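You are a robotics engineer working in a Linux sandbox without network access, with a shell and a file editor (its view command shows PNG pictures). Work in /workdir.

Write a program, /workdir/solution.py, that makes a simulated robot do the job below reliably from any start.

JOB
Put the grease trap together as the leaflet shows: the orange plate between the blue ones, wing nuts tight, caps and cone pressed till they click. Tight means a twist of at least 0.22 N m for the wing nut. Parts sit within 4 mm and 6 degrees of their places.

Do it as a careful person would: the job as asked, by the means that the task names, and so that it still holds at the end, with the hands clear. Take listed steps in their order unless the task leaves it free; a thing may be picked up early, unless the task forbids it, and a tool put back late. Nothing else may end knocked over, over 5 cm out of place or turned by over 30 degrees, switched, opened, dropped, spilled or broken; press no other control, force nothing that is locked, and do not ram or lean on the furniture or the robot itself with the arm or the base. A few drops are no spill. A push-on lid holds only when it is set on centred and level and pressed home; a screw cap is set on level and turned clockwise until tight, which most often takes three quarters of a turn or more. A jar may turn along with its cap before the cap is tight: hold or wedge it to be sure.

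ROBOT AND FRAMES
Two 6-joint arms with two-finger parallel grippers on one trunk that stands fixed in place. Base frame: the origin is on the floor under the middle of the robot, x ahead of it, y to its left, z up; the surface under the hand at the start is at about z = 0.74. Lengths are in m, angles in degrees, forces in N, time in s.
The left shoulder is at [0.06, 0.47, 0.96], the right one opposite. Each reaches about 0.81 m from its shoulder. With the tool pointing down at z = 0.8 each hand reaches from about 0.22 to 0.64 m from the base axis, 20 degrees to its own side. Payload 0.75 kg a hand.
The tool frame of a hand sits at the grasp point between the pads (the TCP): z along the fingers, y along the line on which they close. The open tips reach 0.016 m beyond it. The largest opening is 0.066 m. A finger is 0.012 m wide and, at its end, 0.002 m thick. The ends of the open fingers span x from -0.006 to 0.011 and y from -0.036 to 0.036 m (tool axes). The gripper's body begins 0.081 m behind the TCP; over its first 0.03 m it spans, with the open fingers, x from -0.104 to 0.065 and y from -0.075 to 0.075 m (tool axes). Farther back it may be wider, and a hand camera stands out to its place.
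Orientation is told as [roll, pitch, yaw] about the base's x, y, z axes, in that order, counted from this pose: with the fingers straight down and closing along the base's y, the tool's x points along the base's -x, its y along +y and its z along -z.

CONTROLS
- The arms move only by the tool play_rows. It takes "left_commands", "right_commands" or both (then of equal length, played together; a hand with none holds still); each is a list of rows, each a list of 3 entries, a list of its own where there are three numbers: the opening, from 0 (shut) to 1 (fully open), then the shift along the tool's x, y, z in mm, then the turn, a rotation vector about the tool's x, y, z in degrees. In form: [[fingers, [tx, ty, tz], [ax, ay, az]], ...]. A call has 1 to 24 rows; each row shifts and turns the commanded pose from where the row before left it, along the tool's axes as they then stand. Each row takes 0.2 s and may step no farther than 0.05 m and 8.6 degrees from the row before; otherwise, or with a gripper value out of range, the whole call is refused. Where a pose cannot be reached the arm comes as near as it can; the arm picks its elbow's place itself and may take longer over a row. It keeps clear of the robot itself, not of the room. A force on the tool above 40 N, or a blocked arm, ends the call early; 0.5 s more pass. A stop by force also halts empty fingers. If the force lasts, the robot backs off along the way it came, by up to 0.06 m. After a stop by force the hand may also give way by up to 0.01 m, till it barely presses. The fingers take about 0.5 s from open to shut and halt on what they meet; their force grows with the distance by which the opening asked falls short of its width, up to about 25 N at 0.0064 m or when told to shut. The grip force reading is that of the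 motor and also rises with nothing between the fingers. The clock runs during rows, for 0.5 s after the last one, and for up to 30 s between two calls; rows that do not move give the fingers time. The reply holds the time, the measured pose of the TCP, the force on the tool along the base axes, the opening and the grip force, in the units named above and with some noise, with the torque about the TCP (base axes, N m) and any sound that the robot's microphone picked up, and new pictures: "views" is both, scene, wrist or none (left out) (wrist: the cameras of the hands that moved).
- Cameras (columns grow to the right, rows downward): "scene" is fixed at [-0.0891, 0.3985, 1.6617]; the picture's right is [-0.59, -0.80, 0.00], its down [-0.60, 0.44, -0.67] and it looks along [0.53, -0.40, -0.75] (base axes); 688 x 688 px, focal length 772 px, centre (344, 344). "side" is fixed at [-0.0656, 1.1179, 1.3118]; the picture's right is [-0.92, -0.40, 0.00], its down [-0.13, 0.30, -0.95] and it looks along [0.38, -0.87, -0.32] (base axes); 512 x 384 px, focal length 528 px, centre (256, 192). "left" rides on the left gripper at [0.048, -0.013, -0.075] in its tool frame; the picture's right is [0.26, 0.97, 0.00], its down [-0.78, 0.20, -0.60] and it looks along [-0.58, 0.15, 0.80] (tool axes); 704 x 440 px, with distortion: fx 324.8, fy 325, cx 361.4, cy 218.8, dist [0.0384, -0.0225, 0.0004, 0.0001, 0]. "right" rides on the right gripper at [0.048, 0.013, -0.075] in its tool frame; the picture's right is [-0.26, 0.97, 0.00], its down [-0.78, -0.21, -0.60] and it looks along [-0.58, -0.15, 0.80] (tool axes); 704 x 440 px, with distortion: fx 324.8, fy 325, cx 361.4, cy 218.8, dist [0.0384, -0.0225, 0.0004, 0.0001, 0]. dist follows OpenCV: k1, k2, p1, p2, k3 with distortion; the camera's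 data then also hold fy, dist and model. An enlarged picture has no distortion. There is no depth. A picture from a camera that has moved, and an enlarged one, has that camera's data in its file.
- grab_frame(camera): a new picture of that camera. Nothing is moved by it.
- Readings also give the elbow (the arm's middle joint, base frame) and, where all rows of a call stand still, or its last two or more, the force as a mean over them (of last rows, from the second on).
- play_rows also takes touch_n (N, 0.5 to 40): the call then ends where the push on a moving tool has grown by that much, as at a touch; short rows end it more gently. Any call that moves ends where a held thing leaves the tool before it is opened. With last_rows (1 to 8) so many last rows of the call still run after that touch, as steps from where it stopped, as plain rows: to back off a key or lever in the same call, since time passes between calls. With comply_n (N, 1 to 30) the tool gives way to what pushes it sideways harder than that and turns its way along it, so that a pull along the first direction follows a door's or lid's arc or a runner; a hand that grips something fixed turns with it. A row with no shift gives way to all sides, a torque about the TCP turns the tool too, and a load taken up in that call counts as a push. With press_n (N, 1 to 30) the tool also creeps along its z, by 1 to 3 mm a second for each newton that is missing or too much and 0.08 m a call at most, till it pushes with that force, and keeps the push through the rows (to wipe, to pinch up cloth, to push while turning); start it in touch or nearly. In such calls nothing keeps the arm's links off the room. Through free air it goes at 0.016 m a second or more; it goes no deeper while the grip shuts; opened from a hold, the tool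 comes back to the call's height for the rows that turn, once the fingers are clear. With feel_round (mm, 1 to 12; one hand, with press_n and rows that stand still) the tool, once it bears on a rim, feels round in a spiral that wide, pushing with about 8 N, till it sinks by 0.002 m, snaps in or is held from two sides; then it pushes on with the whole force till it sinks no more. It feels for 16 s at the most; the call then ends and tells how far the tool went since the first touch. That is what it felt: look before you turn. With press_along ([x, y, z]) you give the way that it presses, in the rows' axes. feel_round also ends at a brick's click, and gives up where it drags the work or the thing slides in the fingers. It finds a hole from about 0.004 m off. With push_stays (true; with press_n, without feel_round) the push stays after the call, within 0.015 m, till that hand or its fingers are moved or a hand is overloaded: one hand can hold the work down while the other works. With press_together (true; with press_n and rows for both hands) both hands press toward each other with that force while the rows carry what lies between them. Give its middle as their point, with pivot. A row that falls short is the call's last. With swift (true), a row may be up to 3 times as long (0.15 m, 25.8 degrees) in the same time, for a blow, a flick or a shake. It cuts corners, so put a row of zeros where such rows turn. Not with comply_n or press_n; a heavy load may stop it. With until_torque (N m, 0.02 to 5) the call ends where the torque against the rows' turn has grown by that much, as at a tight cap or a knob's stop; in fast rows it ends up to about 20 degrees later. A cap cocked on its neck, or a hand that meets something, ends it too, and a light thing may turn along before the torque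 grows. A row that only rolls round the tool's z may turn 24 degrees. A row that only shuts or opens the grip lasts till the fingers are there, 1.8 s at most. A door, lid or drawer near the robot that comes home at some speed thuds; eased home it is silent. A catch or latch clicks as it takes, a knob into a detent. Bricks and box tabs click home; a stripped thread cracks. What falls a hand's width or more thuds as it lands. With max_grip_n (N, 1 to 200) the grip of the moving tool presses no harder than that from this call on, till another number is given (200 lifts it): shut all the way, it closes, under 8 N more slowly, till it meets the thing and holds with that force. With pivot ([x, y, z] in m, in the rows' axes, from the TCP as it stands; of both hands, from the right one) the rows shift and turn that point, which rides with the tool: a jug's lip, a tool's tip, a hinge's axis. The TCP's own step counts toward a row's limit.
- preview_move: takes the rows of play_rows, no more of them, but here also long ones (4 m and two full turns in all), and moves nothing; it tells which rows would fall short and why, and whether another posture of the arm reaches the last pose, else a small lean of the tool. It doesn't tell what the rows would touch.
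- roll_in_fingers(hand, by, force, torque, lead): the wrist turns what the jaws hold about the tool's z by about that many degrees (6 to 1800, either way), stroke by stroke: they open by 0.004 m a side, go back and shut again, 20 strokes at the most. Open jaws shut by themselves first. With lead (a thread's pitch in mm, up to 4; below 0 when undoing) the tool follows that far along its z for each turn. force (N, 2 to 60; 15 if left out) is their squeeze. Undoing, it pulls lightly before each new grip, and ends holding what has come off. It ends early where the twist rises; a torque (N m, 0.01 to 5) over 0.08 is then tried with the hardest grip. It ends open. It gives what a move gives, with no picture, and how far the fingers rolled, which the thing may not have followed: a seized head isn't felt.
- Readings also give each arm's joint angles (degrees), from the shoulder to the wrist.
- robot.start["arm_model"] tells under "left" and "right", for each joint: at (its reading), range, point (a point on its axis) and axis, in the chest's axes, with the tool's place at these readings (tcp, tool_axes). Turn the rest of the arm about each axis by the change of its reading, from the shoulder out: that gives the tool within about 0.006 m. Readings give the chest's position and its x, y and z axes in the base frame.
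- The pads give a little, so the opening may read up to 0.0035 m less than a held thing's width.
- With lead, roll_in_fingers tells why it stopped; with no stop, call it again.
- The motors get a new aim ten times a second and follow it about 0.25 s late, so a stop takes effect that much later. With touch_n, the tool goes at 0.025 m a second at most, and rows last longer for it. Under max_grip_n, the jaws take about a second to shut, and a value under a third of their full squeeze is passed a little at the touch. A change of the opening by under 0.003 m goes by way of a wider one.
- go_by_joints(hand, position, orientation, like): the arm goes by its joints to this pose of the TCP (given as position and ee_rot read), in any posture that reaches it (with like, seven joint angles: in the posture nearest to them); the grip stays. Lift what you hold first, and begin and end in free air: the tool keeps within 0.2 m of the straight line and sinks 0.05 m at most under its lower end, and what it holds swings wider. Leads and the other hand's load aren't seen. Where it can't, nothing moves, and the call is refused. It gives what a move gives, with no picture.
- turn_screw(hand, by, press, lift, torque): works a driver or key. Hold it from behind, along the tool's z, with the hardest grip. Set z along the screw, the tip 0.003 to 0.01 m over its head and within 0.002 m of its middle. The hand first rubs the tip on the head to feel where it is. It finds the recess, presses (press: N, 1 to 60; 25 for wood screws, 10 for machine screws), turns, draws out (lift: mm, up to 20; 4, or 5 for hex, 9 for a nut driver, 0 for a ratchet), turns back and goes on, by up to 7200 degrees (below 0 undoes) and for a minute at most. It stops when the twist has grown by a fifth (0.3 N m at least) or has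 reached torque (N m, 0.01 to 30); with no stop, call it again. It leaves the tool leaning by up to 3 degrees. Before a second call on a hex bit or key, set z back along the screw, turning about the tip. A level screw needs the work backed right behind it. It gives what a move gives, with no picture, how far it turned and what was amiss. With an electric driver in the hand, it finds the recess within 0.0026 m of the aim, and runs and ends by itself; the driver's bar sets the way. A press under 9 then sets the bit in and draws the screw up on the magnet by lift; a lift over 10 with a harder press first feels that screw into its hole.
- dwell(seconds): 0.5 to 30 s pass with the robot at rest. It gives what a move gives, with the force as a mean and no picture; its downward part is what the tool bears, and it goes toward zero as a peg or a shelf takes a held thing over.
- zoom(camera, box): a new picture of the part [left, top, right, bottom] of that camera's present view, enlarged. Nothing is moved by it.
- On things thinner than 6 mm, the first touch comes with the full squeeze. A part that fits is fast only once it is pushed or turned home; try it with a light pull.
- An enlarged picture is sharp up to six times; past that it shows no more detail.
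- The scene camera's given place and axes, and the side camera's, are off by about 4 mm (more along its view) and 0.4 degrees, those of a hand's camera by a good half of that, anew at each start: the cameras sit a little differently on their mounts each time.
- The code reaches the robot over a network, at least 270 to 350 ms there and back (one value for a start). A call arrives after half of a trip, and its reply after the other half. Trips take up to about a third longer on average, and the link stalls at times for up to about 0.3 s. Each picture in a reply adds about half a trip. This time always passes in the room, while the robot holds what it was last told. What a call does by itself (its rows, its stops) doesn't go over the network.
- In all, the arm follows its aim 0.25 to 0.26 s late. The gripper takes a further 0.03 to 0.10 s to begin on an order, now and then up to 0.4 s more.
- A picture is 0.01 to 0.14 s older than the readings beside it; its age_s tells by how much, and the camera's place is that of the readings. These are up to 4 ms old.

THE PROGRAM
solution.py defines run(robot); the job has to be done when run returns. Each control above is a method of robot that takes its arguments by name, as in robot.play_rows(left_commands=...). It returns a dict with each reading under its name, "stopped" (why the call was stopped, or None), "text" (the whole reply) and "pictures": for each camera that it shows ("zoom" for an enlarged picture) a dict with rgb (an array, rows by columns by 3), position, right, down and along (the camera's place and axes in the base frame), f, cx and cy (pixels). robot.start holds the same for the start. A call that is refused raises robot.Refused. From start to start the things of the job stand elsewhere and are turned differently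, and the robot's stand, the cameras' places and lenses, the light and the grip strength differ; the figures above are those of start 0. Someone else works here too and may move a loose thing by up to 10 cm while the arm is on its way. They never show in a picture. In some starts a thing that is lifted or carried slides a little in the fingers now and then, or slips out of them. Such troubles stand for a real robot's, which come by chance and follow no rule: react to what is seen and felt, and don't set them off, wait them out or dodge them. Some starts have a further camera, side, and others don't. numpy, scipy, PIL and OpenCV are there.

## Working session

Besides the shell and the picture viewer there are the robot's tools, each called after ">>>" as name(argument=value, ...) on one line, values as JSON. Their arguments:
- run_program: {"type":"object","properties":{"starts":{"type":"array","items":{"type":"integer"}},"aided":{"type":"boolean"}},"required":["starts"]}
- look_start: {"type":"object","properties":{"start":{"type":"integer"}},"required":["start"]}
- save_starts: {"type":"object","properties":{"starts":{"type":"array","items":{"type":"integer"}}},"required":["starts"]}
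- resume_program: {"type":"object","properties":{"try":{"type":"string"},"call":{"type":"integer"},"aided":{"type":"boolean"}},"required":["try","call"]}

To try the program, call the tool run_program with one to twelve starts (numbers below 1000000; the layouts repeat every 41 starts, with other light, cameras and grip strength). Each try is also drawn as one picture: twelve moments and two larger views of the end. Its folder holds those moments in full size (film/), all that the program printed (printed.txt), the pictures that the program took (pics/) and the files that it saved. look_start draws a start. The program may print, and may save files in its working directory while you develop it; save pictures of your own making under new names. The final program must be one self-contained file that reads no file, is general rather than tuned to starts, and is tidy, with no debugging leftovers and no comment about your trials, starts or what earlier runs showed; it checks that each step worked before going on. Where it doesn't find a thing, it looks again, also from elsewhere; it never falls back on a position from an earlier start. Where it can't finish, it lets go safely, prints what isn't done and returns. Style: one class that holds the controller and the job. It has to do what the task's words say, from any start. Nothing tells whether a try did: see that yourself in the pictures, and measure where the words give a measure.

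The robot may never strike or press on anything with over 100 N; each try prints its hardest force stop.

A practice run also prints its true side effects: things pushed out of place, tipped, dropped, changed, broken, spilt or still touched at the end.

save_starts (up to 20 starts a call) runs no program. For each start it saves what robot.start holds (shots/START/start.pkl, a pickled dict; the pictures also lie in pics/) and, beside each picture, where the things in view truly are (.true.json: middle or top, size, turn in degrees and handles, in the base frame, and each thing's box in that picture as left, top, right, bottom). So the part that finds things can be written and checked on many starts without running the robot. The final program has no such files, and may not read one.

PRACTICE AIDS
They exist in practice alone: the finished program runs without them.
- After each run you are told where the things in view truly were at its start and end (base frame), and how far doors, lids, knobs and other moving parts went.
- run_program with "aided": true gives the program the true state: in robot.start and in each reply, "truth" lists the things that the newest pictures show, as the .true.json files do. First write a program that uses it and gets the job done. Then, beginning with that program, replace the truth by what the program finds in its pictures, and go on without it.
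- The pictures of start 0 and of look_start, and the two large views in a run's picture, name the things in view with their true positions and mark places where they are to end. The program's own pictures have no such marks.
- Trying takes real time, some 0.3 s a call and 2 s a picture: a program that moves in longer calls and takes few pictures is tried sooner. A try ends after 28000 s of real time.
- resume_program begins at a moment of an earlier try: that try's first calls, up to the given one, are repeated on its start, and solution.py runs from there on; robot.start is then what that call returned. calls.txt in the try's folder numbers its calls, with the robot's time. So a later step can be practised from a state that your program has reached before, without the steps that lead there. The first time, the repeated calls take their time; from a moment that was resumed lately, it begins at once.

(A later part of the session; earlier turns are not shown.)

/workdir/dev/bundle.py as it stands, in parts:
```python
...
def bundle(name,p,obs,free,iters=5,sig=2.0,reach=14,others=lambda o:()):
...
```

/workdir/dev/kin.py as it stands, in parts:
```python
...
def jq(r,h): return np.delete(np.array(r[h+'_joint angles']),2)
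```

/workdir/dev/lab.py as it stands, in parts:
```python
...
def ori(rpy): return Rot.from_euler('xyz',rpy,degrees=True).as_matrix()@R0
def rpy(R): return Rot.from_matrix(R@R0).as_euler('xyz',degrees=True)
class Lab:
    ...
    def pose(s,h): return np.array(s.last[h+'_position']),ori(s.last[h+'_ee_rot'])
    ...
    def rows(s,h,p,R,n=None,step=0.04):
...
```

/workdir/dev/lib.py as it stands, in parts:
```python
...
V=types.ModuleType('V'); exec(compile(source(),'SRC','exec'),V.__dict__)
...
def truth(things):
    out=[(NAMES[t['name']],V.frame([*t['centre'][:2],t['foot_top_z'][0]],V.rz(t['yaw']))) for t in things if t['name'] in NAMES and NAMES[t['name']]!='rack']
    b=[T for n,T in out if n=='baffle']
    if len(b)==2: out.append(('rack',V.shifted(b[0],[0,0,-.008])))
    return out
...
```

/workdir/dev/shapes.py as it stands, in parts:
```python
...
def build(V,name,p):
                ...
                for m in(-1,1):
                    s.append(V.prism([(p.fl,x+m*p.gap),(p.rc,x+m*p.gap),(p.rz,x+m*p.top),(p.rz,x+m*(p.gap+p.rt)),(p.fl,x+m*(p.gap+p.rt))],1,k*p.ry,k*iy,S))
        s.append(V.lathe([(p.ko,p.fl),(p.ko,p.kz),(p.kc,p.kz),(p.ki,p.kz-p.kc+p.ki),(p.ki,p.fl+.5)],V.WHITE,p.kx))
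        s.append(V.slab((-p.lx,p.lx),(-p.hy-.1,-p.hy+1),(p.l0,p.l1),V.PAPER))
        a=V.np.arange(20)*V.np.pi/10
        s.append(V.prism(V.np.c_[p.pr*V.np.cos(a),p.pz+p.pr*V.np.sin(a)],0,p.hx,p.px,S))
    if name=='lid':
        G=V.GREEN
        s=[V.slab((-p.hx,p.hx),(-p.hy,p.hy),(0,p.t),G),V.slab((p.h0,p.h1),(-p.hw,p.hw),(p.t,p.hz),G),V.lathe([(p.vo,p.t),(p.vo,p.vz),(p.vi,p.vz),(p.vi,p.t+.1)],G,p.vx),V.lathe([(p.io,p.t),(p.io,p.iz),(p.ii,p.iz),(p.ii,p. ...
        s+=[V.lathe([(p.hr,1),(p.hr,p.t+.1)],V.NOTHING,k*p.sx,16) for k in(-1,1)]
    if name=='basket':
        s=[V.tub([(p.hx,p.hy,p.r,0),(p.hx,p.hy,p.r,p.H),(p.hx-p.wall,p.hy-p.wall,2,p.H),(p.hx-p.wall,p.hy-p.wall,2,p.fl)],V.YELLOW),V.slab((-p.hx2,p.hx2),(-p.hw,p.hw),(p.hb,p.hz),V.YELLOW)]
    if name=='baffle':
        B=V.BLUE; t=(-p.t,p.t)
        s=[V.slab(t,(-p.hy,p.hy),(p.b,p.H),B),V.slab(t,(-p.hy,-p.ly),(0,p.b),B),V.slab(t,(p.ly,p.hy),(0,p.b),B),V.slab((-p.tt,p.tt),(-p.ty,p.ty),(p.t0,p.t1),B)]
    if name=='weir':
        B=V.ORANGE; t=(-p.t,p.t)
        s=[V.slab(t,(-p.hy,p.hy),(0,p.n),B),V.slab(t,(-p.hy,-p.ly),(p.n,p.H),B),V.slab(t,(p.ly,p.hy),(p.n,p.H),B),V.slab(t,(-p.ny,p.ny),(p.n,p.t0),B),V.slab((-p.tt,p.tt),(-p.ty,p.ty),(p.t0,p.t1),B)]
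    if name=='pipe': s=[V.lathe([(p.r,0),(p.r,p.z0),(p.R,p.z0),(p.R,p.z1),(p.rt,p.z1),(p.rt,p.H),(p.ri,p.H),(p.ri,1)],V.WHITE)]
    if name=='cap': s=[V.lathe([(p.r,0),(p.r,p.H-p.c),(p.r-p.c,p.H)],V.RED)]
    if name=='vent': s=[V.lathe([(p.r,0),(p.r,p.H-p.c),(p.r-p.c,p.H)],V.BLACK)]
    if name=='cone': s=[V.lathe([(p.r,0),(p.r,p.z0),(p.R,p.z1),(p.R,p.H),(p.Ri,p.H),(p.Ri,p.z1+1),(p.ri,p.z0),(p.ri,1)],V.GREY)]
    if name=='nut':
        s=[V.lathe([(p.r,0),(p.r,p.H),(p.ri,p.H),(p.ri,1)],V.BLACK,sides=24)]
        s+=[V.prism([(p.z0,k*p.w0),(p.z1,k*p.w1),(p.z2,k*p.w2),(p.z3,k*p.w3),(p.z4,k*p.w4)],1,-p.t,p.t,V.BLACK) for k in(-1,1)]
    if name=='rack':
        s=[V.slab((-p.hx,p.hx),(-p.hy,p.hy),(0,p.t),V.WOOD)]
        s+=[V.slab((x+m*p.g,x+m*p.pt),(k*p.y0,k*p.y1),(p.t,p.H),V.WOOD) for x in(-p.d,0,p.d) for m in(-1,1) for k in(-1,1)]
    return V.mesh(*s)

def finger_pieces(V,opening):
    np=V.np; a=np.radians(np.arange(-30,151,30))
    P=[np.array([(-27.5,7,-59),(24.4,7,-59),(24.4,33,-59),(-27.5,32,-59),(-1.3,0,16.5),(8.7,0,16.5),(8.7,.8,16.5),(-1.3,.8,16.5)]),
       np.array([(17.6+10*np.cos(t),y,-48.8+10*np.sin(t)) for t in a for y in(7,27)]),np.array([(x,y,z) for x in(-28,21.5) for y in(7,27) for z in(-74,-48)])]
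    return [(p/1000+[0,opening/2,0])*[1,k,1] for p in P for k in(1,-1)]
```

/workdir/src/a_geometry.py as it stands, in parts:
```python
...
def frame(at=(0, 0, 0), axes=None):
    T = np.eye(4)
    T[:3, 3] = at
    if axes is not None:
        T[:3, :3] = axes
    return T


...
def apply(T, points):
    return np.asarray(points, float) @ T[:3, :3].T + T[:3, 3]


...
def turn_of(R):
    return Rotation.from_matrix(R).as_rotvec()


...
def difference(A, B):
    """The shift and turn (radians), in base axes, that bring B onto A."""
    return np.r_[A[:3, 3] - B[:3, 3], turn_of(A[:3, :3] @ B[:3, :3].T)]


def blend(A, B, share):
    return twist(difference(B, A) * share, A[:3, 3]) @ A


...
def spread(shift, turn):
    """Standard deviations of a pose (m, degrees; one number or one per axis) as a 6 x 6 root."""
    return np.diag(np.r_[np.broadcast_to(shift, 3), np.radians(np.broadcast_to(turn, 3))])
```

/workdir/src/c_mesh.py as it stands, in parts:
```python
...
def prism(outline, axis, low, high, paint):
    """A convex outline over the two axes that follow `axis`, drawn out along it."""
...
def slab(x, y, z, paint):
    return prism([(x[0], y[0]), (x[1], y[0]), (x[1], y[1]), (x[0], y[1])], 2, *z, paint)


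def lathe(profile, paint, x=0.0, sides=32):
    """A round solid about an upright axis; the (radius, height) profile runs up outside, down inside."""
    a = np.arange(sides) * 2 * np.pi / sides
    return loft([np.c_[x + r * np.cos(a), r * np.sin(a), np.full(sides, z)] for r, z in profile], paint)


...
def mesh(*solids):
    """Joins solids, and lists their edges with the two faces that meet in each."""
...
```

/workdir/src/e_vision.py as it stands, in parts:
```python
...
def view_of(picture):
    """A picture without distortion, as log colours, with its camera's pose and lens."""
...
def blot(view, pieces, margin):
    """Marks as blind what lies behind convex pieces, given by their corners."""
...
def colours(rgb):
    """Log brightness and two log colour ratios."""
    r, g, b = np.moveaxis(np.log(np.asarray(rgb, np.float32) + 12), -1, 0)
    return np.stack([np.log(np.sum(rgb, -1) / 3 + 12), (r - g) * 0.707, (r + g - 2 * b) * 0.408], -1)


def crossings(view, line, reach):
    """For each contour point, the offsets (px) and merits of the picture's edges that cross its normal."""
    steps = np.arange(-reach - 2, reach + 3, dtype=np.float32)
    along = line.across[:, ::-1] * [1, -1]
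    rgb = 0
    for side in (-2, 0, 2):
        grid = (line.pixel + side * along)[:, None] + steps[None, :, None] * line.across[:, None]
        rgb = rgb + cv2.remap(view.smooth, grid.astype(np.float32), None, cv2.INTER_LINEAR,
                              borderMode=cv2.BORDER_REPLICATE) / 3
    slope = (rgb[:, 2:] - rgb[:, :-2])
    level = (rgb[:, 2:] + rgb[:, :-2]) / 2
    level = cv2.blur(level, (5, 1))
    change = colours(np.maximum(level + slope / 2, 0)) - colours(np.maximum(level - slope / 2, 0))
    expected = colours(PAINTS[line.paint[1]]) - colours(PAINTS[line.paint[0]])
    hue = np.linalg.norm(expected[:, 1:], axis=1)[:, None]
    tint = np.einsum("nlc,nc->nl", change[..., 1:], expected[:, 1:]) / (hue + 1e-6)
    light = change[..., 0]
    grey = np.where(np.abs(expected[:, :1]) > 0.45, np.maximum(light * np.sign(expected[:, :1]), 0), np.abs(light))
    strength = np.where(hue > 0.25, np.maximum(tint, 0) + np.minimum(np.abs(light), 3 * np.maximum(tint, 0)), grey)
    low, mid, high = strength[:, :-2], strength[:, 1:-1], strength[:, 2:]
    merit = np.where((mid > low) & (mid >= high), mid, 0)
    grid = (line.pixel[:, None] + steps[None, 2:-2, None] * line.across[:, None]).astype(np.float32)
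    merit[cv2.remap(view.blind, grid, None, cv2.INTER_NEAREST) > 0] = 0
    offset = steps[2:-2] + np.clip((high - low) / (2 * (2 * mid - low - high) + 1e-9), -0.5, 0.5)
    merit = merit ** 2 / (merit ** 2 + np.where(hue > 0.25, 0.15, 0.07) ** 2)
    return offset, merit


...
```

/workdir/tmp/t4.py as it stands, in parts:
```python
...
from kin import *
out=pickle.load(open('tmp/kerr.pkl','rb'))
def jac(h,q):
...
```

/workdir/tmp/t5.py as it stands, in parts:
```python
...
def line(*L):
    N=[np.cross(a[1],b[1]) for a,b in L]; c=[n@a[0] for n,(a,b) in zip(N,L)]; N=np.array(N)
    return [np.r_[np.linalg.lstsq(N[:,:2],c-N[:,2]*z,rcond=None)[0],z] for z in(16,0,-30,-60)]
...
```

View /workdir/tmp/m.png

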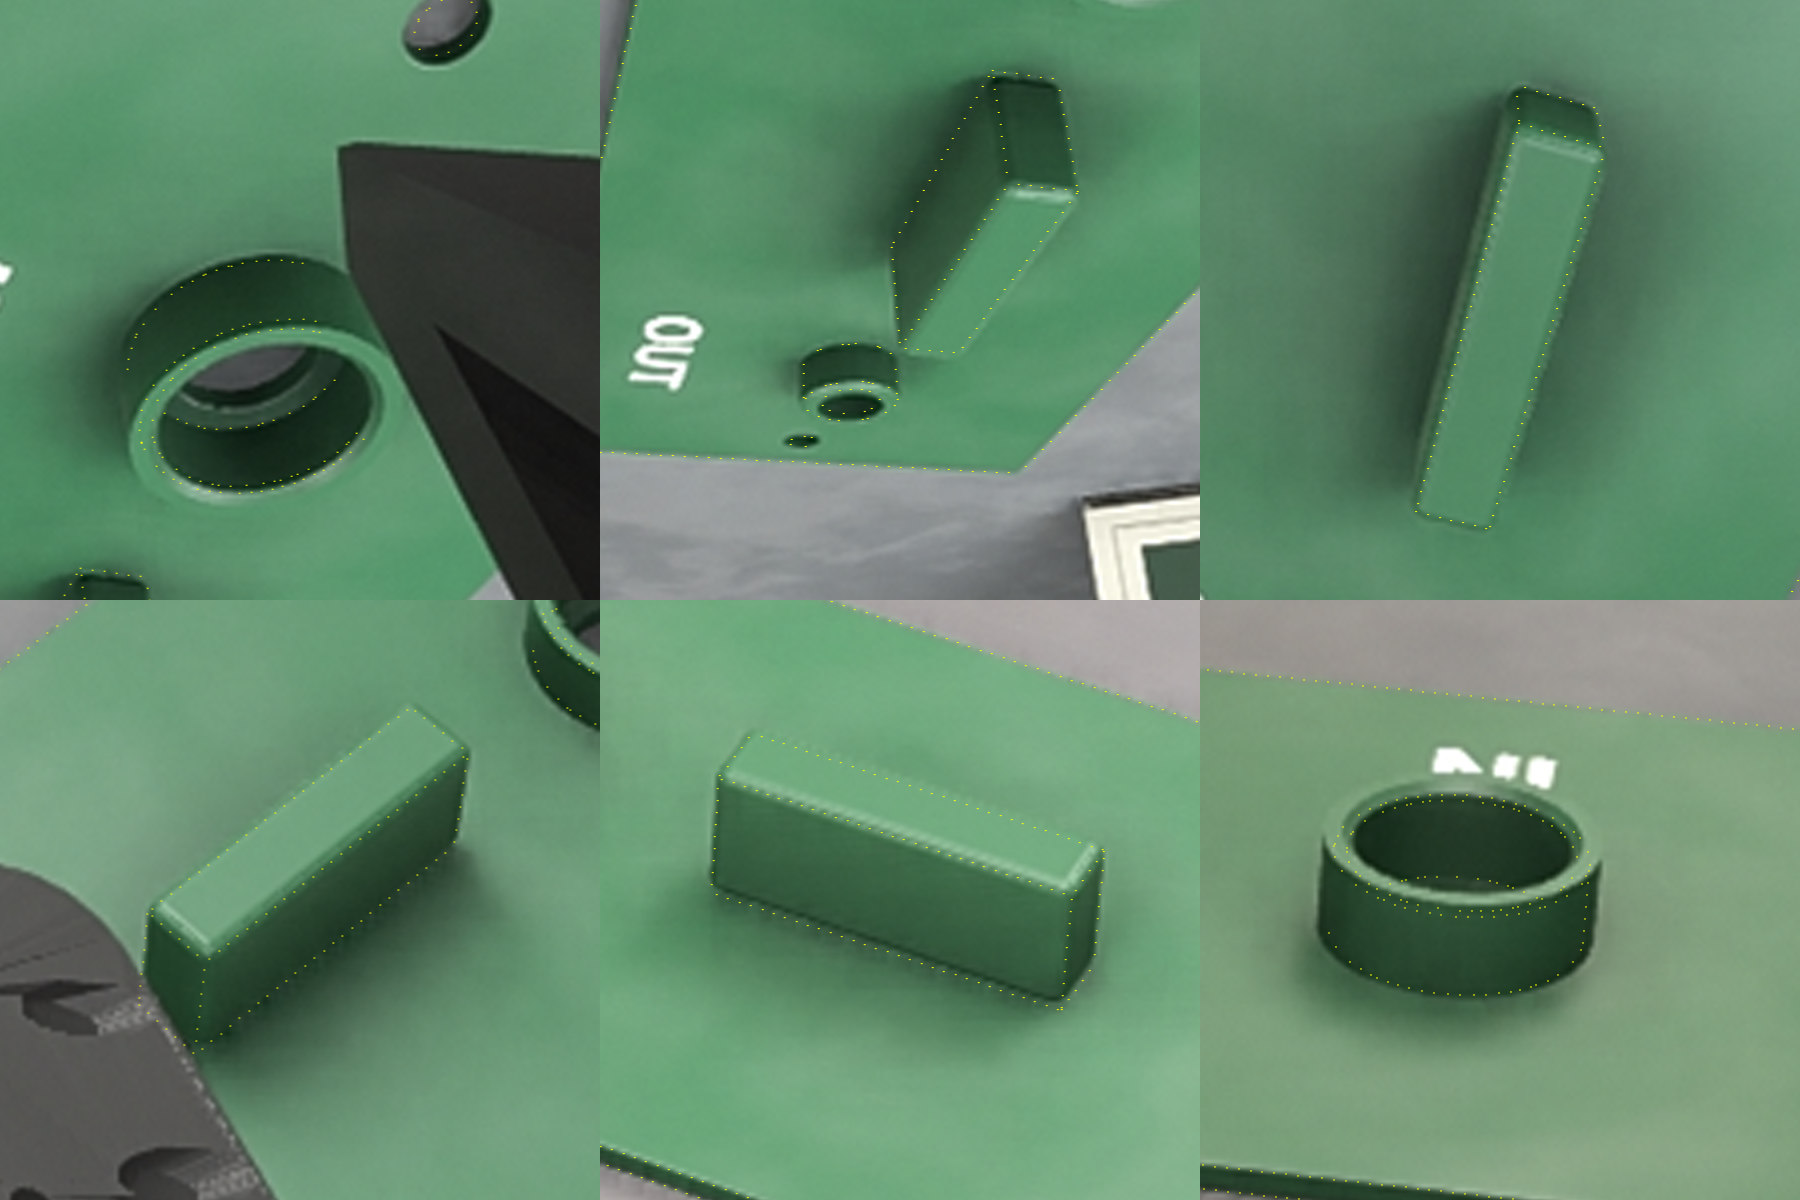

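```bash
cd /workdir; python - <<'EOF'
s=open('src/e_vision.py').read()
a=s.index("    slope = (rgb[:, 2:]"); b=s.index("    grid = (line.pixel[:, None] + steps[None, 2:-2")
s=s[:a]+'''    slope, level = rgb[:, 2:] - rgb[:, :-2], (rgb[:, 2:] + rgb[:, :-2]) / 2
    change = colours(level + slope / 2) - colours(level - slope / 2)
    expected = colours(PAINTS[line.paint[1]]) - colours(PAINTS[line.paint[0]])
    hue = np.linalg.norm(expected[:, 1:], axis=1)[:, None]
    tint = np.maximum(np.einsum("nlc,nc->nl", change[..., 1:], expected[:, 1:]) / (hue + 1e-6), 0)
    light = change[..., 0]
    grey = np.where(np.abs(expected[:, :1]) > 0.45, np.maximum(light * np.sign(expected[:, :1]), 0), np.abs(light))
    strength = np.where(hue > 0.25, tint + np.minimum(np.abs(light), 3 * tint), grey)
    steepness = np.linalg.norm(slope, axis=2)
    low, mid, high = steepness[:, :-2], steepness[:, 1:-1], steepness[:, 2:]
    merit = np.where((mid > low) & (mid >= high), strength[:, 1:-1], 0)
'''+s[b:]
open('src/e_vision.py','w').write(s)
s=open('dev/shapes.py').read()
s=s.replace("(p.io,p.iz),(p.ii,p.iz),(p.ii,p.t+.1)","(p.io,p.iz),(p.ii+1.7,p.iz),(p.ii,p.iz-1.7),(p.ii,p.t+.1)")
s=s.replace("if name=='pipe': s=[V.lathe([(p.r,0),","if name=='pipe': s=[V.lathe([(p.r-1.2,0),(p.r,1.2),").replace("(p.rt,p.H),(p.ri,p.H)","(p.rt,p.H-1.2),(p.rt-1.2,p.H),(p.ri,p.H)")
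s=s.replace("if name=='cone': s=[V.lathe([(p.r,0),","if name=='cone': s=[V.lathe([(p.r-1.2,0),(p.r,1.2),")
open('dev/shapes.py','w').write(s)
EOF
cat > tmp/t11.py <<'EOF'
import sys; sys.path.insert(0,'/workdir/dev')
from bundle import *
import shapes
P,OBS=pickle.load(open('tmp/parts2.pkl','rb'))
FREE=dict(lid='hx hy t sx hr vx vo vi vz ix io ii iz h0 h1 hw hz',basket='hx hy H wall r hw hz hb hx2',baffle='t hy H b tt ty t0 t1',weir='t hy H n ly ny tt ty t0 t1',pipe='r R z0 z1 rt ri H',cap='r H c',vent='r H c',cone='r z0 z1 R H Ri',nut='r H ri t z0 z1 w1 z2 w2 z3 w3 w4',rack='hx hy t g pt y0 y1 H')
P['lid'].update(hw=7,hz=31,io=20.4,ii=16.3,hr=5,t=4,iz=16,vo=13); P['nut'].update(z0=3); P['basket'].update(hb=52)
for n in FREE:
    for o in OBS[n]: o['view'].blind=np.zeros((688,688),np.uint8)
    P[n]=bundle(n,P[n],OBS[n],FREE[n].split(),iters=2,sig=1.5,reach=10)
    print('   z',np.round(np.mean([o['root']@o['z'] for o in OBS[n]],0)[:3]*1000,2))
Pt,obs=pickle.load(open('tmp/tank2.pkl','rb')); Pt.update(ft=3,wall=3,hy=75,H=119,fz=119,et=4,ey=60)
bundle('tank',Pt,obs,'hx hy H fz fl fx fy sx sr sz s1 s2 s3 gap rt top ry rz rc kx ko ki kc kz lx l0 l1 ez ey et b0 pr pz px'.split(),iters=2,sig=.7,reach=12)
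EOF
python tmp/t11.py
```

```text
lid 5 match 0.74 hx=168.19 hy=77.08 t=4.25 sx=151.30 hr=3.39 vx=97.95 vo=12.93 vi=8.58 vz=15.55 ix=-92.99 io=19.62 ii=17.14 iz=18.21 h0=-35.02 h1=34.55 hw=6.55 hz=30.25
   z [ 0.19  0.11 -0.02]
basket 6 match 0.74 hx=35.79 hy=68.77 H=57.88 wall=2.43 r=4.98 hw=5.94 hz=65.05 hb=49.61 hx2=33.94
   z [ 0.29 -0.01  0.17]
baffle 12 match 0.75 t=1.52 hy=70.88 H=102.47 b=23.48 tt=5.65 ty=20.63 t0=83.53 t1=102.36
   z [0.84 0.28 0.13]
weir 6 match 0.76 t=1.49 hy=70.55 H=104.86 n=69.80 ly=56.55 ny=20.02 tt=5.64 ty=20.64 t0=86.09 t1=104.74
   z [-0.32  0.07 -0.11]
pipe 5 match 0.62 r=15.98 R=19.59 z0=67.89 z1=72.85 rt=16.16 ri=12.40 H=84.88
   z [-0.36  0.03 -0.19]
cap 5 match 0.77 r=20.42 H=16.20 c=1.27
   z [ 0.01  0.2  -0.09]
vent 6 match 0.87 r=18.08 H=16.86 c=1.87
   z [-0.13  0.12 -0.07]
cone 5 match 0.77 r=15.80 z0=24.38 z1=37.50 R=26.05 H=55.92 Ri=22.47
   z [-0.08  0.09 -0.06]
nut 12 match 0.84 r=9.53 H=14.96 ri=4.28 t=2.69 z0=-0.32 z1=12.63 w1=20.76 z2=21.98 w2=20.47 z3=23.82 w3=15.36 w4=6.86
   z [-0.2   0.17 -0.11]
rack 6 match 0.7 hx=79.96 hy=75.05 t=7.22 g=2.02 pt=8.07 y0=52.19 y1=74.09 H=54.42
   z [-0.15  0.35  0.03]
tank 54 match 0.78 hx=134.10 hy=74.94 H=118.55 fz=118.81 fl=9.27 fx=167.65 fy=29.74 sx=151.61 sr=3.41 sz=137.42 s1=-45.02 s2=4.96 s3=54.94 gap=2.33 rt=6.17 top=5.88 ry=64.97 rz=115.29 rc=108.69 kx=98.07 ko=20.98 ki=16.45 kc=18.74 kz=31.07 lx=115.09 l0=56.45 l1=92.74 ez=44.57 ey=59.20 et=3.83 b0=1.03 pr=14.85 pz=31.44? px=162.93
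```

```bash
cd /workdir; cat > src/d_parts.py <<'EOF'
# ---------------------------------------------------------------- the parts (mm, origin under the middle)

SLOTS = {"baffle in": -45, "weir": 5, "baffle out": 55}
RIM, FLOOR, LEDGE, STUD, SOCKET, INLET = 119, 9.5, 44.5, 152, 98, -93


def tank_mesh():
    bead = [(132.5 + 1.5 * math.cos(a), 73.5 + 1.5 * math.cos(a), 2.5 + 1.5 * math.cos(a), 117.2 + 1.5 * math.sin(a))
            for a in np.radians(np.arange(0, 181, 36))]
    spout = [(15 * math.cos(a), 31.5 + 15 * math.sin(a)) for a in np.radians(np.arange(0, 360, 18))]
    solids = [tub([(133, 74, 3, 0), (134, 75, 4, 1), *bead, (131, 72, 1, FLOOR)], STEEL),
              lathe([(21, FLOOR), (21, 31), (18.8, 31), (16.4, 28.6), (16.4, 10)], WHITE, SOCKET),
              slab((-115, 115), (-75.1, -74), (56.4, 92.7), PAPER), prism(spout, 0, 134, 163, STEEL)]
    for k in (-1, 1):
        solids += [slab((134 * k, 167.8 * k), (-29.8, 29.8), (116, RIM), STEEL),
                   lathe([(3.4, RIM), (3.4, 136.4), (2.4, 137.4)], STEEL, STUD * k, 12),
                   slab((-131, -53.5), (59.5 * k, 72 * k), (40.6, LEDGE), STEEL)]
        solids += [prism([(FLOOR, x + 2.3 * m), (108.6, x + 2.3 * m), (115.2, x + 5.9 * m), (115.2, x + 8.5 * m),
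                          (FLOOR, x + 8.5 * m)], 1, 65 * k, 72 * k, STEEL) for x in SLOTS.values() for m in (-1, 1)]
    return mesh(*solids)


def collars():
    return [lathe([(13, 4), (13, 15.5), (8.5, 15.5), (8.5, 4.1)], GREEN, SOCKET),
            lathe([(20.2, 4), (20.2, 17.5), (18, 17.5), (16.5, 15.8), (16.5, 4.1)], GREEN, INLET)]


def plate_mesh(paint, *panes):
    return mesh(slab((-5.7, 5.7), (-20.6, 20.6), (85.5, 105), paint),
                *[slab((-1.5, 1.5), y, z, paint) for y, z in panes])


def nut_mesh():
    wing = [(2, 8.5), (12.6, 20.8), (22, 20.5), (23.8, 15.4), (14, 6.9)]
    return mesh(lathe([(9.5, 0), (9.5, 15), (4.2, 15), (4.2, 1)], BLACK, sides=24),
                *[prism([(z, x * k) for z, x in wing], 1, -2.7, 2.7, BLACK) for k in (-1, 1)])


SHAPES = {
    "tank": tank_mesh(),
    "lid": mesh(slab((-168, 168), (-77, 77), (0, 4), GREEN), slab((-34.8, 34.8), (-6.7, 6.7), (4, 31), GREEN),
                *collars()),
    "basket": mesh(tub([(35.8, 68.8, 5, 0), (35.8, 68.8, 5, 58), (33.4, 66.4, 2, 58), (33.4, 66.4, 2, 3)], YELLOW),
                   slab((-34, 34), (-6, 6), (50, 65.5), YELLOW)),
    "baffle": plate_mesh(BLUE, ((-70.7, 70.7), (25, 104.8)), ((-70.7, -57), (0, 25)), ((57, 70.7), (0, 25))),
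    "weir": plate_mesh(ORANGE, ((-70.6, 70.6), (0, 70)), ((-70.6, -56.6), (70, 105)), ((56.6, 70.6), (70, 105)),
                       ((-20, 20), (70, 85.5))),
    "pipe": mesh(lathe([(14.8, 0), (16, 1.2), (16, 68), (19.6, 68), (19.6, 73), (16, 73), (16, 83.8), (14.8, 85),
                        (12.4, 85), (12.4, 1)], WHITE)),
    "cap": mesh(lathe([(20.4, 0), (20.4, 15), (19.1, 16.3)], RED)),
    "vent": mesh(lathe([(18.1, 0), (18.1, 15), (16.2, 16.9)], BLACK)),
    "cone": mesh(lathe([(14.6, 0), (15.8, 1.2), (15.8, 24.4), (26, 37.5), (26, 56), (22.5, 56), (22.5, 38.5),
                        (12, 24.4), (12, 1)], GREY)),
    "nut": nut_mesh(),
    "rack": mesh(slab((-80, 80), (-75, 75), (0, 7.5), WOOD),
                 *[slab((x + 2 * m, x + 8 * m), (52 * k, 74 * k), (7.5, 54.5), WOOD)
                   for x in (-55, 0, 55) for m in (-1, 1) for k in (-1, 1)]),
}
EOF
cat > tmp/t3.py <<'EOF'
import sys; sys.path.insert(0,'/workdir/dev')
from bundle import *
from lab import ori; from kin import *
import shapes
old=pickle.load(open('tmp/kerr.pkl','rb')); out=[]; S=V.SHAPES['tank']
def hv(r,l,h):
    v=V.view_of(r['pictures']['zoom']); tool=V.frame(l[h+'_position'],ori(l[h+'_ee_rot']))
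    V.blot(v,[V.apply(tool,p) for p in shapes.finger_pieces(V,l[h+'_opening'])],int(v.f/22)); return v,tool
for st in(1,2):
    log=pickle.load(open(f'runs/010_start{st}/log.pkl','rb')); T0=[t for n,t in truth(json.load(open(f'shots/{st}/pics/000_scene.true.json'))['things']) if n=='tank'][0]
    L=[(kk['camera'],r,l,c) for n,tag,kk,r,c,l in log if n=='zoom' and kk['camera']!='scene']
    for (h,r,l,c),e in zip(L,[e for e in old if e[0]==st]):
        v,tool=hv(r,l,h); G=e[3]@V.inv(e[4])@T0; t=time.time()
        f=V.fit([v],S,G,V.spread(.003,.8),pivot=v.pose[:3,3]); true=T0@V.inv(f.pose)@tool
        out.append((st,h,jq(l,h),tool,true,f.match,f.information,l,c[h]))
        if st==1: print(round(f.match,2),np.sqrt(np.diag(np.linalg.inv(f.information)))*[1e3,1e3,1e3,57,57,57],round(time.time()-t,2))
pickle.dump(out,open('tmp/kerr2.pkl','wb'))
EOF
python tmp/t3.py | head -12; sed -i 's/kerr.pkl/kerr2.pkl/' tmp/t4.py; python tmp/t4.py
```

```text
0.73 [0.2  0.43 0.2  0.06 0.04 0.07] 0.25
0.73 [0.25 0.17 0.29 0.04 0.08 0.05] 0.27
0.74 [0.26 0.55 0.34 0.06 0.07 0.09] 0.22
0.73 [0.18 0.24 0.2  0.05 0.04 0.05] 0.21
0.79 [0.15 0.22 0.2  0.05 0.04 0.04] 0.2
0.76 [0.29 0.64 0.32 0.09 0.07 0.06] 0.28
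0.79 [0.3  0.24 0.22 0.05 0.08 0.05] 0.23
0.76 [0.28 0.39 0.34 0.07 0.07 0.06] 0.26
0.78 [0.23 0.42 0.28 0.07 0.06 0.05] 0.24
0.79 [0.4  0.37 0.4  0.07 0.09 0.06] 0.27
0.71 [0.22 0.38 0.23 0.05 0.05 0.06] 0.22
0.85 [0.19 0.72 0.27 0.07 0.07 0.11] 0.18
['off', 'mount']
  1 r loo rms [0.64 0.95 1.48] [0.16 0.19 0.15] off [-0.11  0.75 -1.24 -0.93  2.1  -1.92] mount [-3.96 -2.86  3.13] []
  1 l loo rms [0.75 0.89 1.38] [0.16 0.25 0.11] off [-0.79  1.43 -1.28 -0.29  2.59 -1.44] mount [-6.04  1.08 -1.95] []
  2 r loo rms [1.17 1.38 0.95] [0.15 0.23 0.1 ] off [-0.49 -0.28 -0.04  2.36 -0.39  0.86] mount [ 2.53 -1.02 -2.29] []
  2 l loo rms [0.42 0.59 0.6 ] [0.11 0.13 0.1 ] off [-1.1   0.02 -0.45  3.37 -0.2   1.04] mount [-1.07  1.56 -1.46] []
['off', 'mount', 'grav']
  1 r loo rms [0.51 0.81 0.88] [0.08 0.15 0.16] off [-0.15  1.65 -0.94 -0.79  2.15 -2.04] mount [-3.44 -2.71  2.68] [ 0.   -0.1  -0.12 -0.46 -0.08  0.12]
  1 l loo rms [0.68 1.02 1.33] [0.17 0.16 0.11] off [-0.79  1.62 -0.72 -0.09  2.54 -1.52] mount [-4.85  1.4  -1.8 ] [ 0.   -0.02 -0.19 -0.71  0.17  0.01]
  2 r loo rms [1.13 1.3  0.66] [0.21 0.25 0.11] off [-0.47 -0.62 -0.24  2.34 -0.26  0.88] mount [ 2.78 -1.09 -2.16] [ 0.    0.05  0.05  0.07 -0.34  0.02]
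  2 l loo rms [0.43 0.6  0.68] [0.09 0.1  0.08] off [-1.1  -0.13 -0.41  3.38 -0.07  1.  ] mount [ 0.54  1.49 -0.94] [ 0.    0.02 -0.05 -0.49 -0.29  0.  ]
['off', 'mount', 'grav', 'base']
  1 r loo rms [0.49 0.52 0.77] [0.07 0.15 0.14] off [-0.03  0.91 -0.69 -0.8   2.15 -1.92] mount [-2.54 -2.95  2.66] []
  1 l loo rms [0.61 0.82 1.23] [0.2  0.16 0.1 ] off [-0.63  0.91 -0.26 -0.15  2.51 -1.34] mount [-2.91  2.01 -1.06] []
  2 r loo rms [0.76 0.78 0.76] [0.14 0.22 0.11] off [-0.64  0.52 -0.77  2.34 -0.24  0.75] mount [ 1.03 -1.69 -1.54] []
  2 l loo rms [0.43 0.63 0.67] [0.1  0.1  0.08] off [-1.08 -0.19 -0.36  3.38 -0.07  1.02] mount [ 0.67  1.47 -0.91] []
['off', 'mount', 'grav', 'base', 'gain']
  1 r loo rms [0.49 0.34 0.82] [0.07 0.16 0.17] off [ 0.43  1.2  -1.05 -0.78  2.01 -1.94] mount [-1.94 -2.96  0.92] [-0.6  -0.54 -0.1  -0.01 -0.02 -0.08]
  1 l loo rms [0.48 0.53 1.1 ] [0.2  0.16 0.14] off [-0.33  1.2  -1.43 -0.09  2.2  -1.41] mount [-2.66  2.43 -1.49] [-0.31  0.43  0.47  0.22  0.24  0.11]
  2 r loo rms [0.76 0.77 0.91] [0.16 0.21 0.1 ] off [-0.7   0.48 -0.27  2.33 -0.32  0.78] mount [ 0.99 -1.75 -1.49] [ 0.1  -0.07 -0.12 -0.06  0.02  0.11]
  2 l loo rms [0.49 0.69 0.68] [0.09 0.09 0.08] off [-1.18 -0.17 -0.12  3.35 -0.16  1.04] mount [ 0.58  1.48 -0.65] [ 0.14  0.16 -0.06  0.3   0.06  0.12]
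['off', 'mount', 'grav', 'base', 'fric']
  1 r loo rms [0.57 0.55 0.93] [0.1  0.15 0.12] off [-0.02  0.91 -0.73 -0.78  2.07 -1.92] mount [-2.27 -2.92  2.42] [ 0.05 -0.07 -0.04  0.02  0.06  0.08]
  1 l loo rms [0.47 0.92 1.4 ] [0.19 0.15 0.12] off [-0.6   0.95 -0.38 -0.12  2.52 -1.34] mount [-2.29  2.31 -1.41] [ 0.08  0.02  0.02  0.01 -0.06  0.06]
  2 r loo rms [0.77 1.03 0.95] [0.16 0.22 0.11] off [-0.66  0.36 -0.67  2.32 -0.23  0.75] mount [ 1.16 -1.72 -1.06] [-0.06 -0.   -0.01 -0.01  0.04 -0.01]
  2 l loo rms [0.47 0.65 0.67] [0.09 0.12 0.1 ] off [-1.07 -0.28 -0.45  3.35 -0.15  1.05] mount [ 0.71  1.48 -0.79] [-0.01  0.06  0.03 -0.05  0.04 -0.01]
```

```bash
cd /workdir; cat > src/b_arm.py <<'EOF'
# ---------------------------------------------------------------- the arms

HANDS = ("left", "right")
SIDE = {"left": 1, "right": -1}
OTHER = {"left": "right", "right": "left"}
SHOULDER = {"left": np.array([0.06, 0.47, 0.96]), "right": np.array([0.06, -0.47, 0.96])}
UPPER_ARM, FOREARM, HAND_LENGTH, REACH, WIDEST = np.array([0.06, 0, 0.3]), 0.3, 0.1997, 0.592, 0.066
LIMITS = np.array([(-170, 170), (-100, 68), (4, 172), (-170, 170), (12, 123), (-171, 171)])
STIFFNESS = np.array([43, 265, 227, 10.4, 37, 10.4])
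DOWN = np.diag([-1.0, 1, -1])
FLANGE = ry(90)


def chain(hand, q):
    """The tool's pose at these joint angles (degrees), and a point on and the direction of each axis."""
    waist = rz(q[0])
    upper = waist @ ry(q[1])
    fore = upper @ ry(q[2] - 90)
    rolled = fore @ rx(q[3])
    bent = rolled @ ry(q[4])
    shoulder = SHOULDER[hand]
    elbow = shoulder + upper @ UPPER_ARM
    wrist = elbow + fore[:, 0] * FOREARM
    return Record(tool=frame(wrist + bent[:, 0] * HAND_LENGTH, bent @ rx(q[5]) @ FLANGE), links=(upper, fore, rolled),
                  points=np.array([shoulder, shoulder, elbow, elbow, wrist, wrist]),
                  axes=np.array([waist[:, 2], upper[:, 1], fore[:, 1], fore[:, 0], bent[:, 1], bent[:, 0]]))


def wrist_of(hand, tool):
    return tool[:3, 3] - tool[:3, 2] * HAND_LENGTH - SHOULDER[hand]


def joints_for(hand, tool):
    """Joint angles with the elbow up; the arm is stretched toward a pose that lies too far."""
    wrist, upper = wrist_of(hand, tool), np.linalg.norm(UPPER_ARM)
    bend = math.acos(np.clip((wrist @ wrist - upper ** 2 - FOREARM ** 2) / (2 * upper * FOREARM), -1, 1))
    crook = math.atan2(UPPER_ARM[0], UPPER_ARM[2])
    lift = (math.atan2(math.hypot(wrist[0], wrist[1]), wrist[2]) - crook
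            - math.atan2(FOREARM * math.sin(bend), upper + FOREARM * math.cos(bend)))
    waist, lift, bend = np.degrees([math.atan2(wrist[1], wrist[0]), lift, bend + crook])
    M = (rz(waist) @ ry(lift + bend - 90)).T @ tool[:3, :3] @ FLANGE.T
    return np.r_[waist, lift, bend, np.degrees([math.atan2(M[1, 0], -M[2, 0]), math.acos(np.clip(M[0, 0], -1, 1)),
                                                math.atan2(M[0, 1], M[0, 2])])]


def jacobian(arm):
    return np.c_[np.cross(arm.axes, arm.tool[:3, 3] - arm.points), arm.axes].T


def weight_torques(arm):
    """Rough torques (N m) that the arm's own weight puts on its joints."""
    masses = ((8, (arm.points[1] + arm.points[2]) / 2, 2), (7, (arm.points[2] + arm.points[4]) / 2, 3),
              (9, apply(arm.tool, [-0.015, 0, -0.1]), 6))
    return sum(np.sum(arm.axes * np.cross(at - arm.points, [0, 0, -weight]), 1) * (np.arange(6) < carried)
               for weight, at, carried in masses)


def attitude(azimuth, tilt=0.0):
    """Tool axes with the fingers closing level, across `azimuth`, and their tips swung out along it."""
    return rz(azimuth) @ ry(-tilt) @ DOWN
EOF
cat > solution.py <<'EOF'
import sys; sys.path.insert(0,'/workdir/dev')
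from lib import *
from lab import ori,rpy
def run(robot):
    h='right'; rng=np.random.default_rng(0); log=[]
    rd=lambda r:V.frame(r[h+'_position'],ori(r[h+'_ee_rot']))
    aim=rd(robot.start)
    def go(q,tag,still=0,n=None):
        nonlocal aim
        T=V.chain(h,q).tool; d=V.difference(T,aim); n=n or int(max(np.linalg.norm(d[:3])/.04,np.linalg.norm(d[3:])/.13))+1; rows=[]; A=aim
        for i in range(n):
            B=V.blend(aim,T,(i+1)/n); D=V.inv(A)@B; rows.append([1,list(D[:3,3]*1000),list(np.degrees(V.turn_of(D[:3,:3])))]); A=B
        r=robot.play_rows(right_commands=rows+[[1,[0,0,0],[0,0,0]]]*still); aim=T
        log.append((tag,q,rd(r),np.r_[r[h+'_wrist_force'],r[h+'_torque']],r['clock'],r['stopped'])); return r
    for p,R in [([.45,-.5,.9],V.attitude(0)),([.4,-.05,.95],V.attitude(20,30)),([.25,-.4,.85],V.attitude(30))]:
        q=V.joints_for(h,V.frame(p,R)); go(q,'big'); go(q,'wait'); go(q,'wait',8)
        for s in(2,-1,-.25,-.25,-.25,-.25,-.25,-.25,.25,.25,.25,.25,.25,.25):
            q=q+s*np.array([1,1,-1,1,1,1]); go(q,'step',2)
        go(q,'wait',15)
    T=V.frame([.3,-.4,.9],V.attitude(0)); r=robot.go_by_joints(hand=h,position=list(T[:3,3]),orientation=list(rpy(T[:3,:3]))); aim=T; q=V.joints_for(h,T)
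    log.append(('gbj',q,rd(r),np.r_[r[h+'_wrist_force'],r[h+'_torque']],r['clock'],r['stopped'])); print(r['text'][:200])
    go(q,'wait',2); go(q+2,'step',2); go(q,'step',2); go(q-2,'step',2); go(q,'step',2)
    pickle.dump(log,open('log.pkl','wb'))
EOF
```

```text
(no output)
```

>>> run_program(starts=[1,2], aided=true)

```text
start 1: the program ran to its end; ended at 104 s after 60 calls; force stops 0; side effects: none; picture: runs/013_start1/film.png
truly, at the start (base frame, m): baffle plate middle [0.657, 0.241, 0.801], turned -90.0 degrees; weir plate middle [0.657, 0.296, 0.801], turned -90.0 degrees; baffle plate middle [0.657, 0.186, 0.801], turned -90.0 degrees; scrap basket middle [0.437, 0.202, 0.774], turned 120.0 degrees; standpipe middle [0.386, 0.011, 0.782], turned 63.0 degrees; trap lid middle [0.474, -0.497, 0.756], turned 102.0 degrees; pipe cap middle [0.391, -0.068, 0.748], turned 117.0 degrees; wing nut middle [0.325, -0.075, 0.752], turned 171.0 degrees; wing nut middle [0.332, -0.25, 0.752], turned -97.0 degrees; inlet cone middle [0.385, -0.154, 0.768], turned 98.0 degrees; vent cap middle [0.402, -0.27, 0.749], turned -143.0 degrees; grease trap tank middle [0.535, -0.05, 0.808], turned -90.0 degrees
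truly, at the end (base frame, m): baffle plate middle [0.657, 0.241, 0.801], turned -90.0 degrees; weir plate middle [0.657, 0.296, 0.801], turned -90.0 degrees; baffle plate middle [0.657, 0.186, 0.801], turned -90.0 degrees; scrap basket middle [0.437, 0.202, 0.774], turned 120.0 degrees; standpipe middle [0.386, 0.011, 0.782], turned 63.0 degrees; trap lid middle [0.474, -0.497, 0.756], turned 102.0 degrees; pipe cap middle [0.391, -0.068, 0.748], turned 117.0 degrees; wing nut middle [0.325, -0.075, 0.752], turned 171.0 degrees; wing nut middle [0.332, -0.25, 0.752], turned -97.0 degrees; inlet cone middle [0.385, -0.154, 0.768], turned 98.0 degrees; vent cap middle [0.402, -0.27, 0.749], turned -143.0 degrees; grease trap tank middle [0.535, -0.05, 0.808], turned -90.0 degrees
clock: 96.2
left_position: [0.3398, 0.7014, 1.0686]
left_ee_rot: [-1.0, 1.4, 0.2]
left_wrist_force: [-0.2, 0.3, 0.1]
left_torque: [-0.01, 0.01, 0.04]
left_opening: 0.0662
left_grasp_force: 0.1
left_jo

start 2: the program ran to its end; ended at 104 s after 60 calls; force stops 0; side effects: none; picture: runs/013_start2/film.png
truly, at the start (base frame, m): baffle plate middle [0.706, 0.263, 0.801], turned -124.0 degrees; weir plate middle [0.737, 0.309, 0.801], turned -124.0 degrees; baffle plate middle [0.675, 0.218, 0.801], turned -124.0 degrees; scrap basket middle [0.424, 0.034, 0.774], turned 0.0 degrees; standpipe middle [0.422, 0.212, 0.782], turned -23.0 degrees; trap lid middle [0.529, -0.428, 0.756], turned 5.0 degrees; pipe cap middle [0.451, -0.091, 0.748], turned 97.0 degrees; wing nut middle [0.36, -0.073, 0.752], turned -172.0 degrees; wing nut middle [0.345, -0.134, 0.752], turned -96.0 degrees; inlet cone middle [0.451, -0.178, 0.768], turned -69.0 degrees; vent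 cap middle [0.446, -0.296, 0.749], turned -93.0 degrees; grease trap tank middle [0.585, -0.05, 0.808], turned -90.0 degrees
truly, at the end (base frame, m): baffle plate middle [0.706, 0.263, 0.801], turned -124.0 degrees; weir plate middle [0.737, 0.309, 0.801], turned -124.0 degrees; baffle plate middle [0.675, 0.218, 0.801], turned -124.0 degrees; scrap basket middle [0.424, 0.034, 0.774], turned 0.0 degrees; standpipe middle [0.422, 0.212, 0.782], turned -23.0 degrees; trap lid middle [0.529, -0.428, 0.756], turned 5.0 degrees; pipe cap middle [0.451, -0.091, 0.748], turned 97.0 degrees; wing nut middle [0.36, -0.073, 0.752], turned -172.0 degrees; wing nut middle [0.345, -0.134, 0.752], turned -96.0 degrees; inlet cone middle [0.451, -0.178, 0.768], turned -69.0 degrees; vent cap middle [0.446, -0.296, 0.749], turned -93.0 degrees; grease trap tank middle [0.585, -0.05, 0.808], turned -90.0 degrees
clock: 96.4
left_position: [0.331, 0.1203, 1.0113]
left_ee_rot: [1.0, 0.5, -0.2]
left_wrist_force: [-0.4, 0.8, 0.4]
left_torque: [-0.01, 0.0, 0.02]
left_opening: 0.0659
left_grasp_force: 0.0
left_join
```

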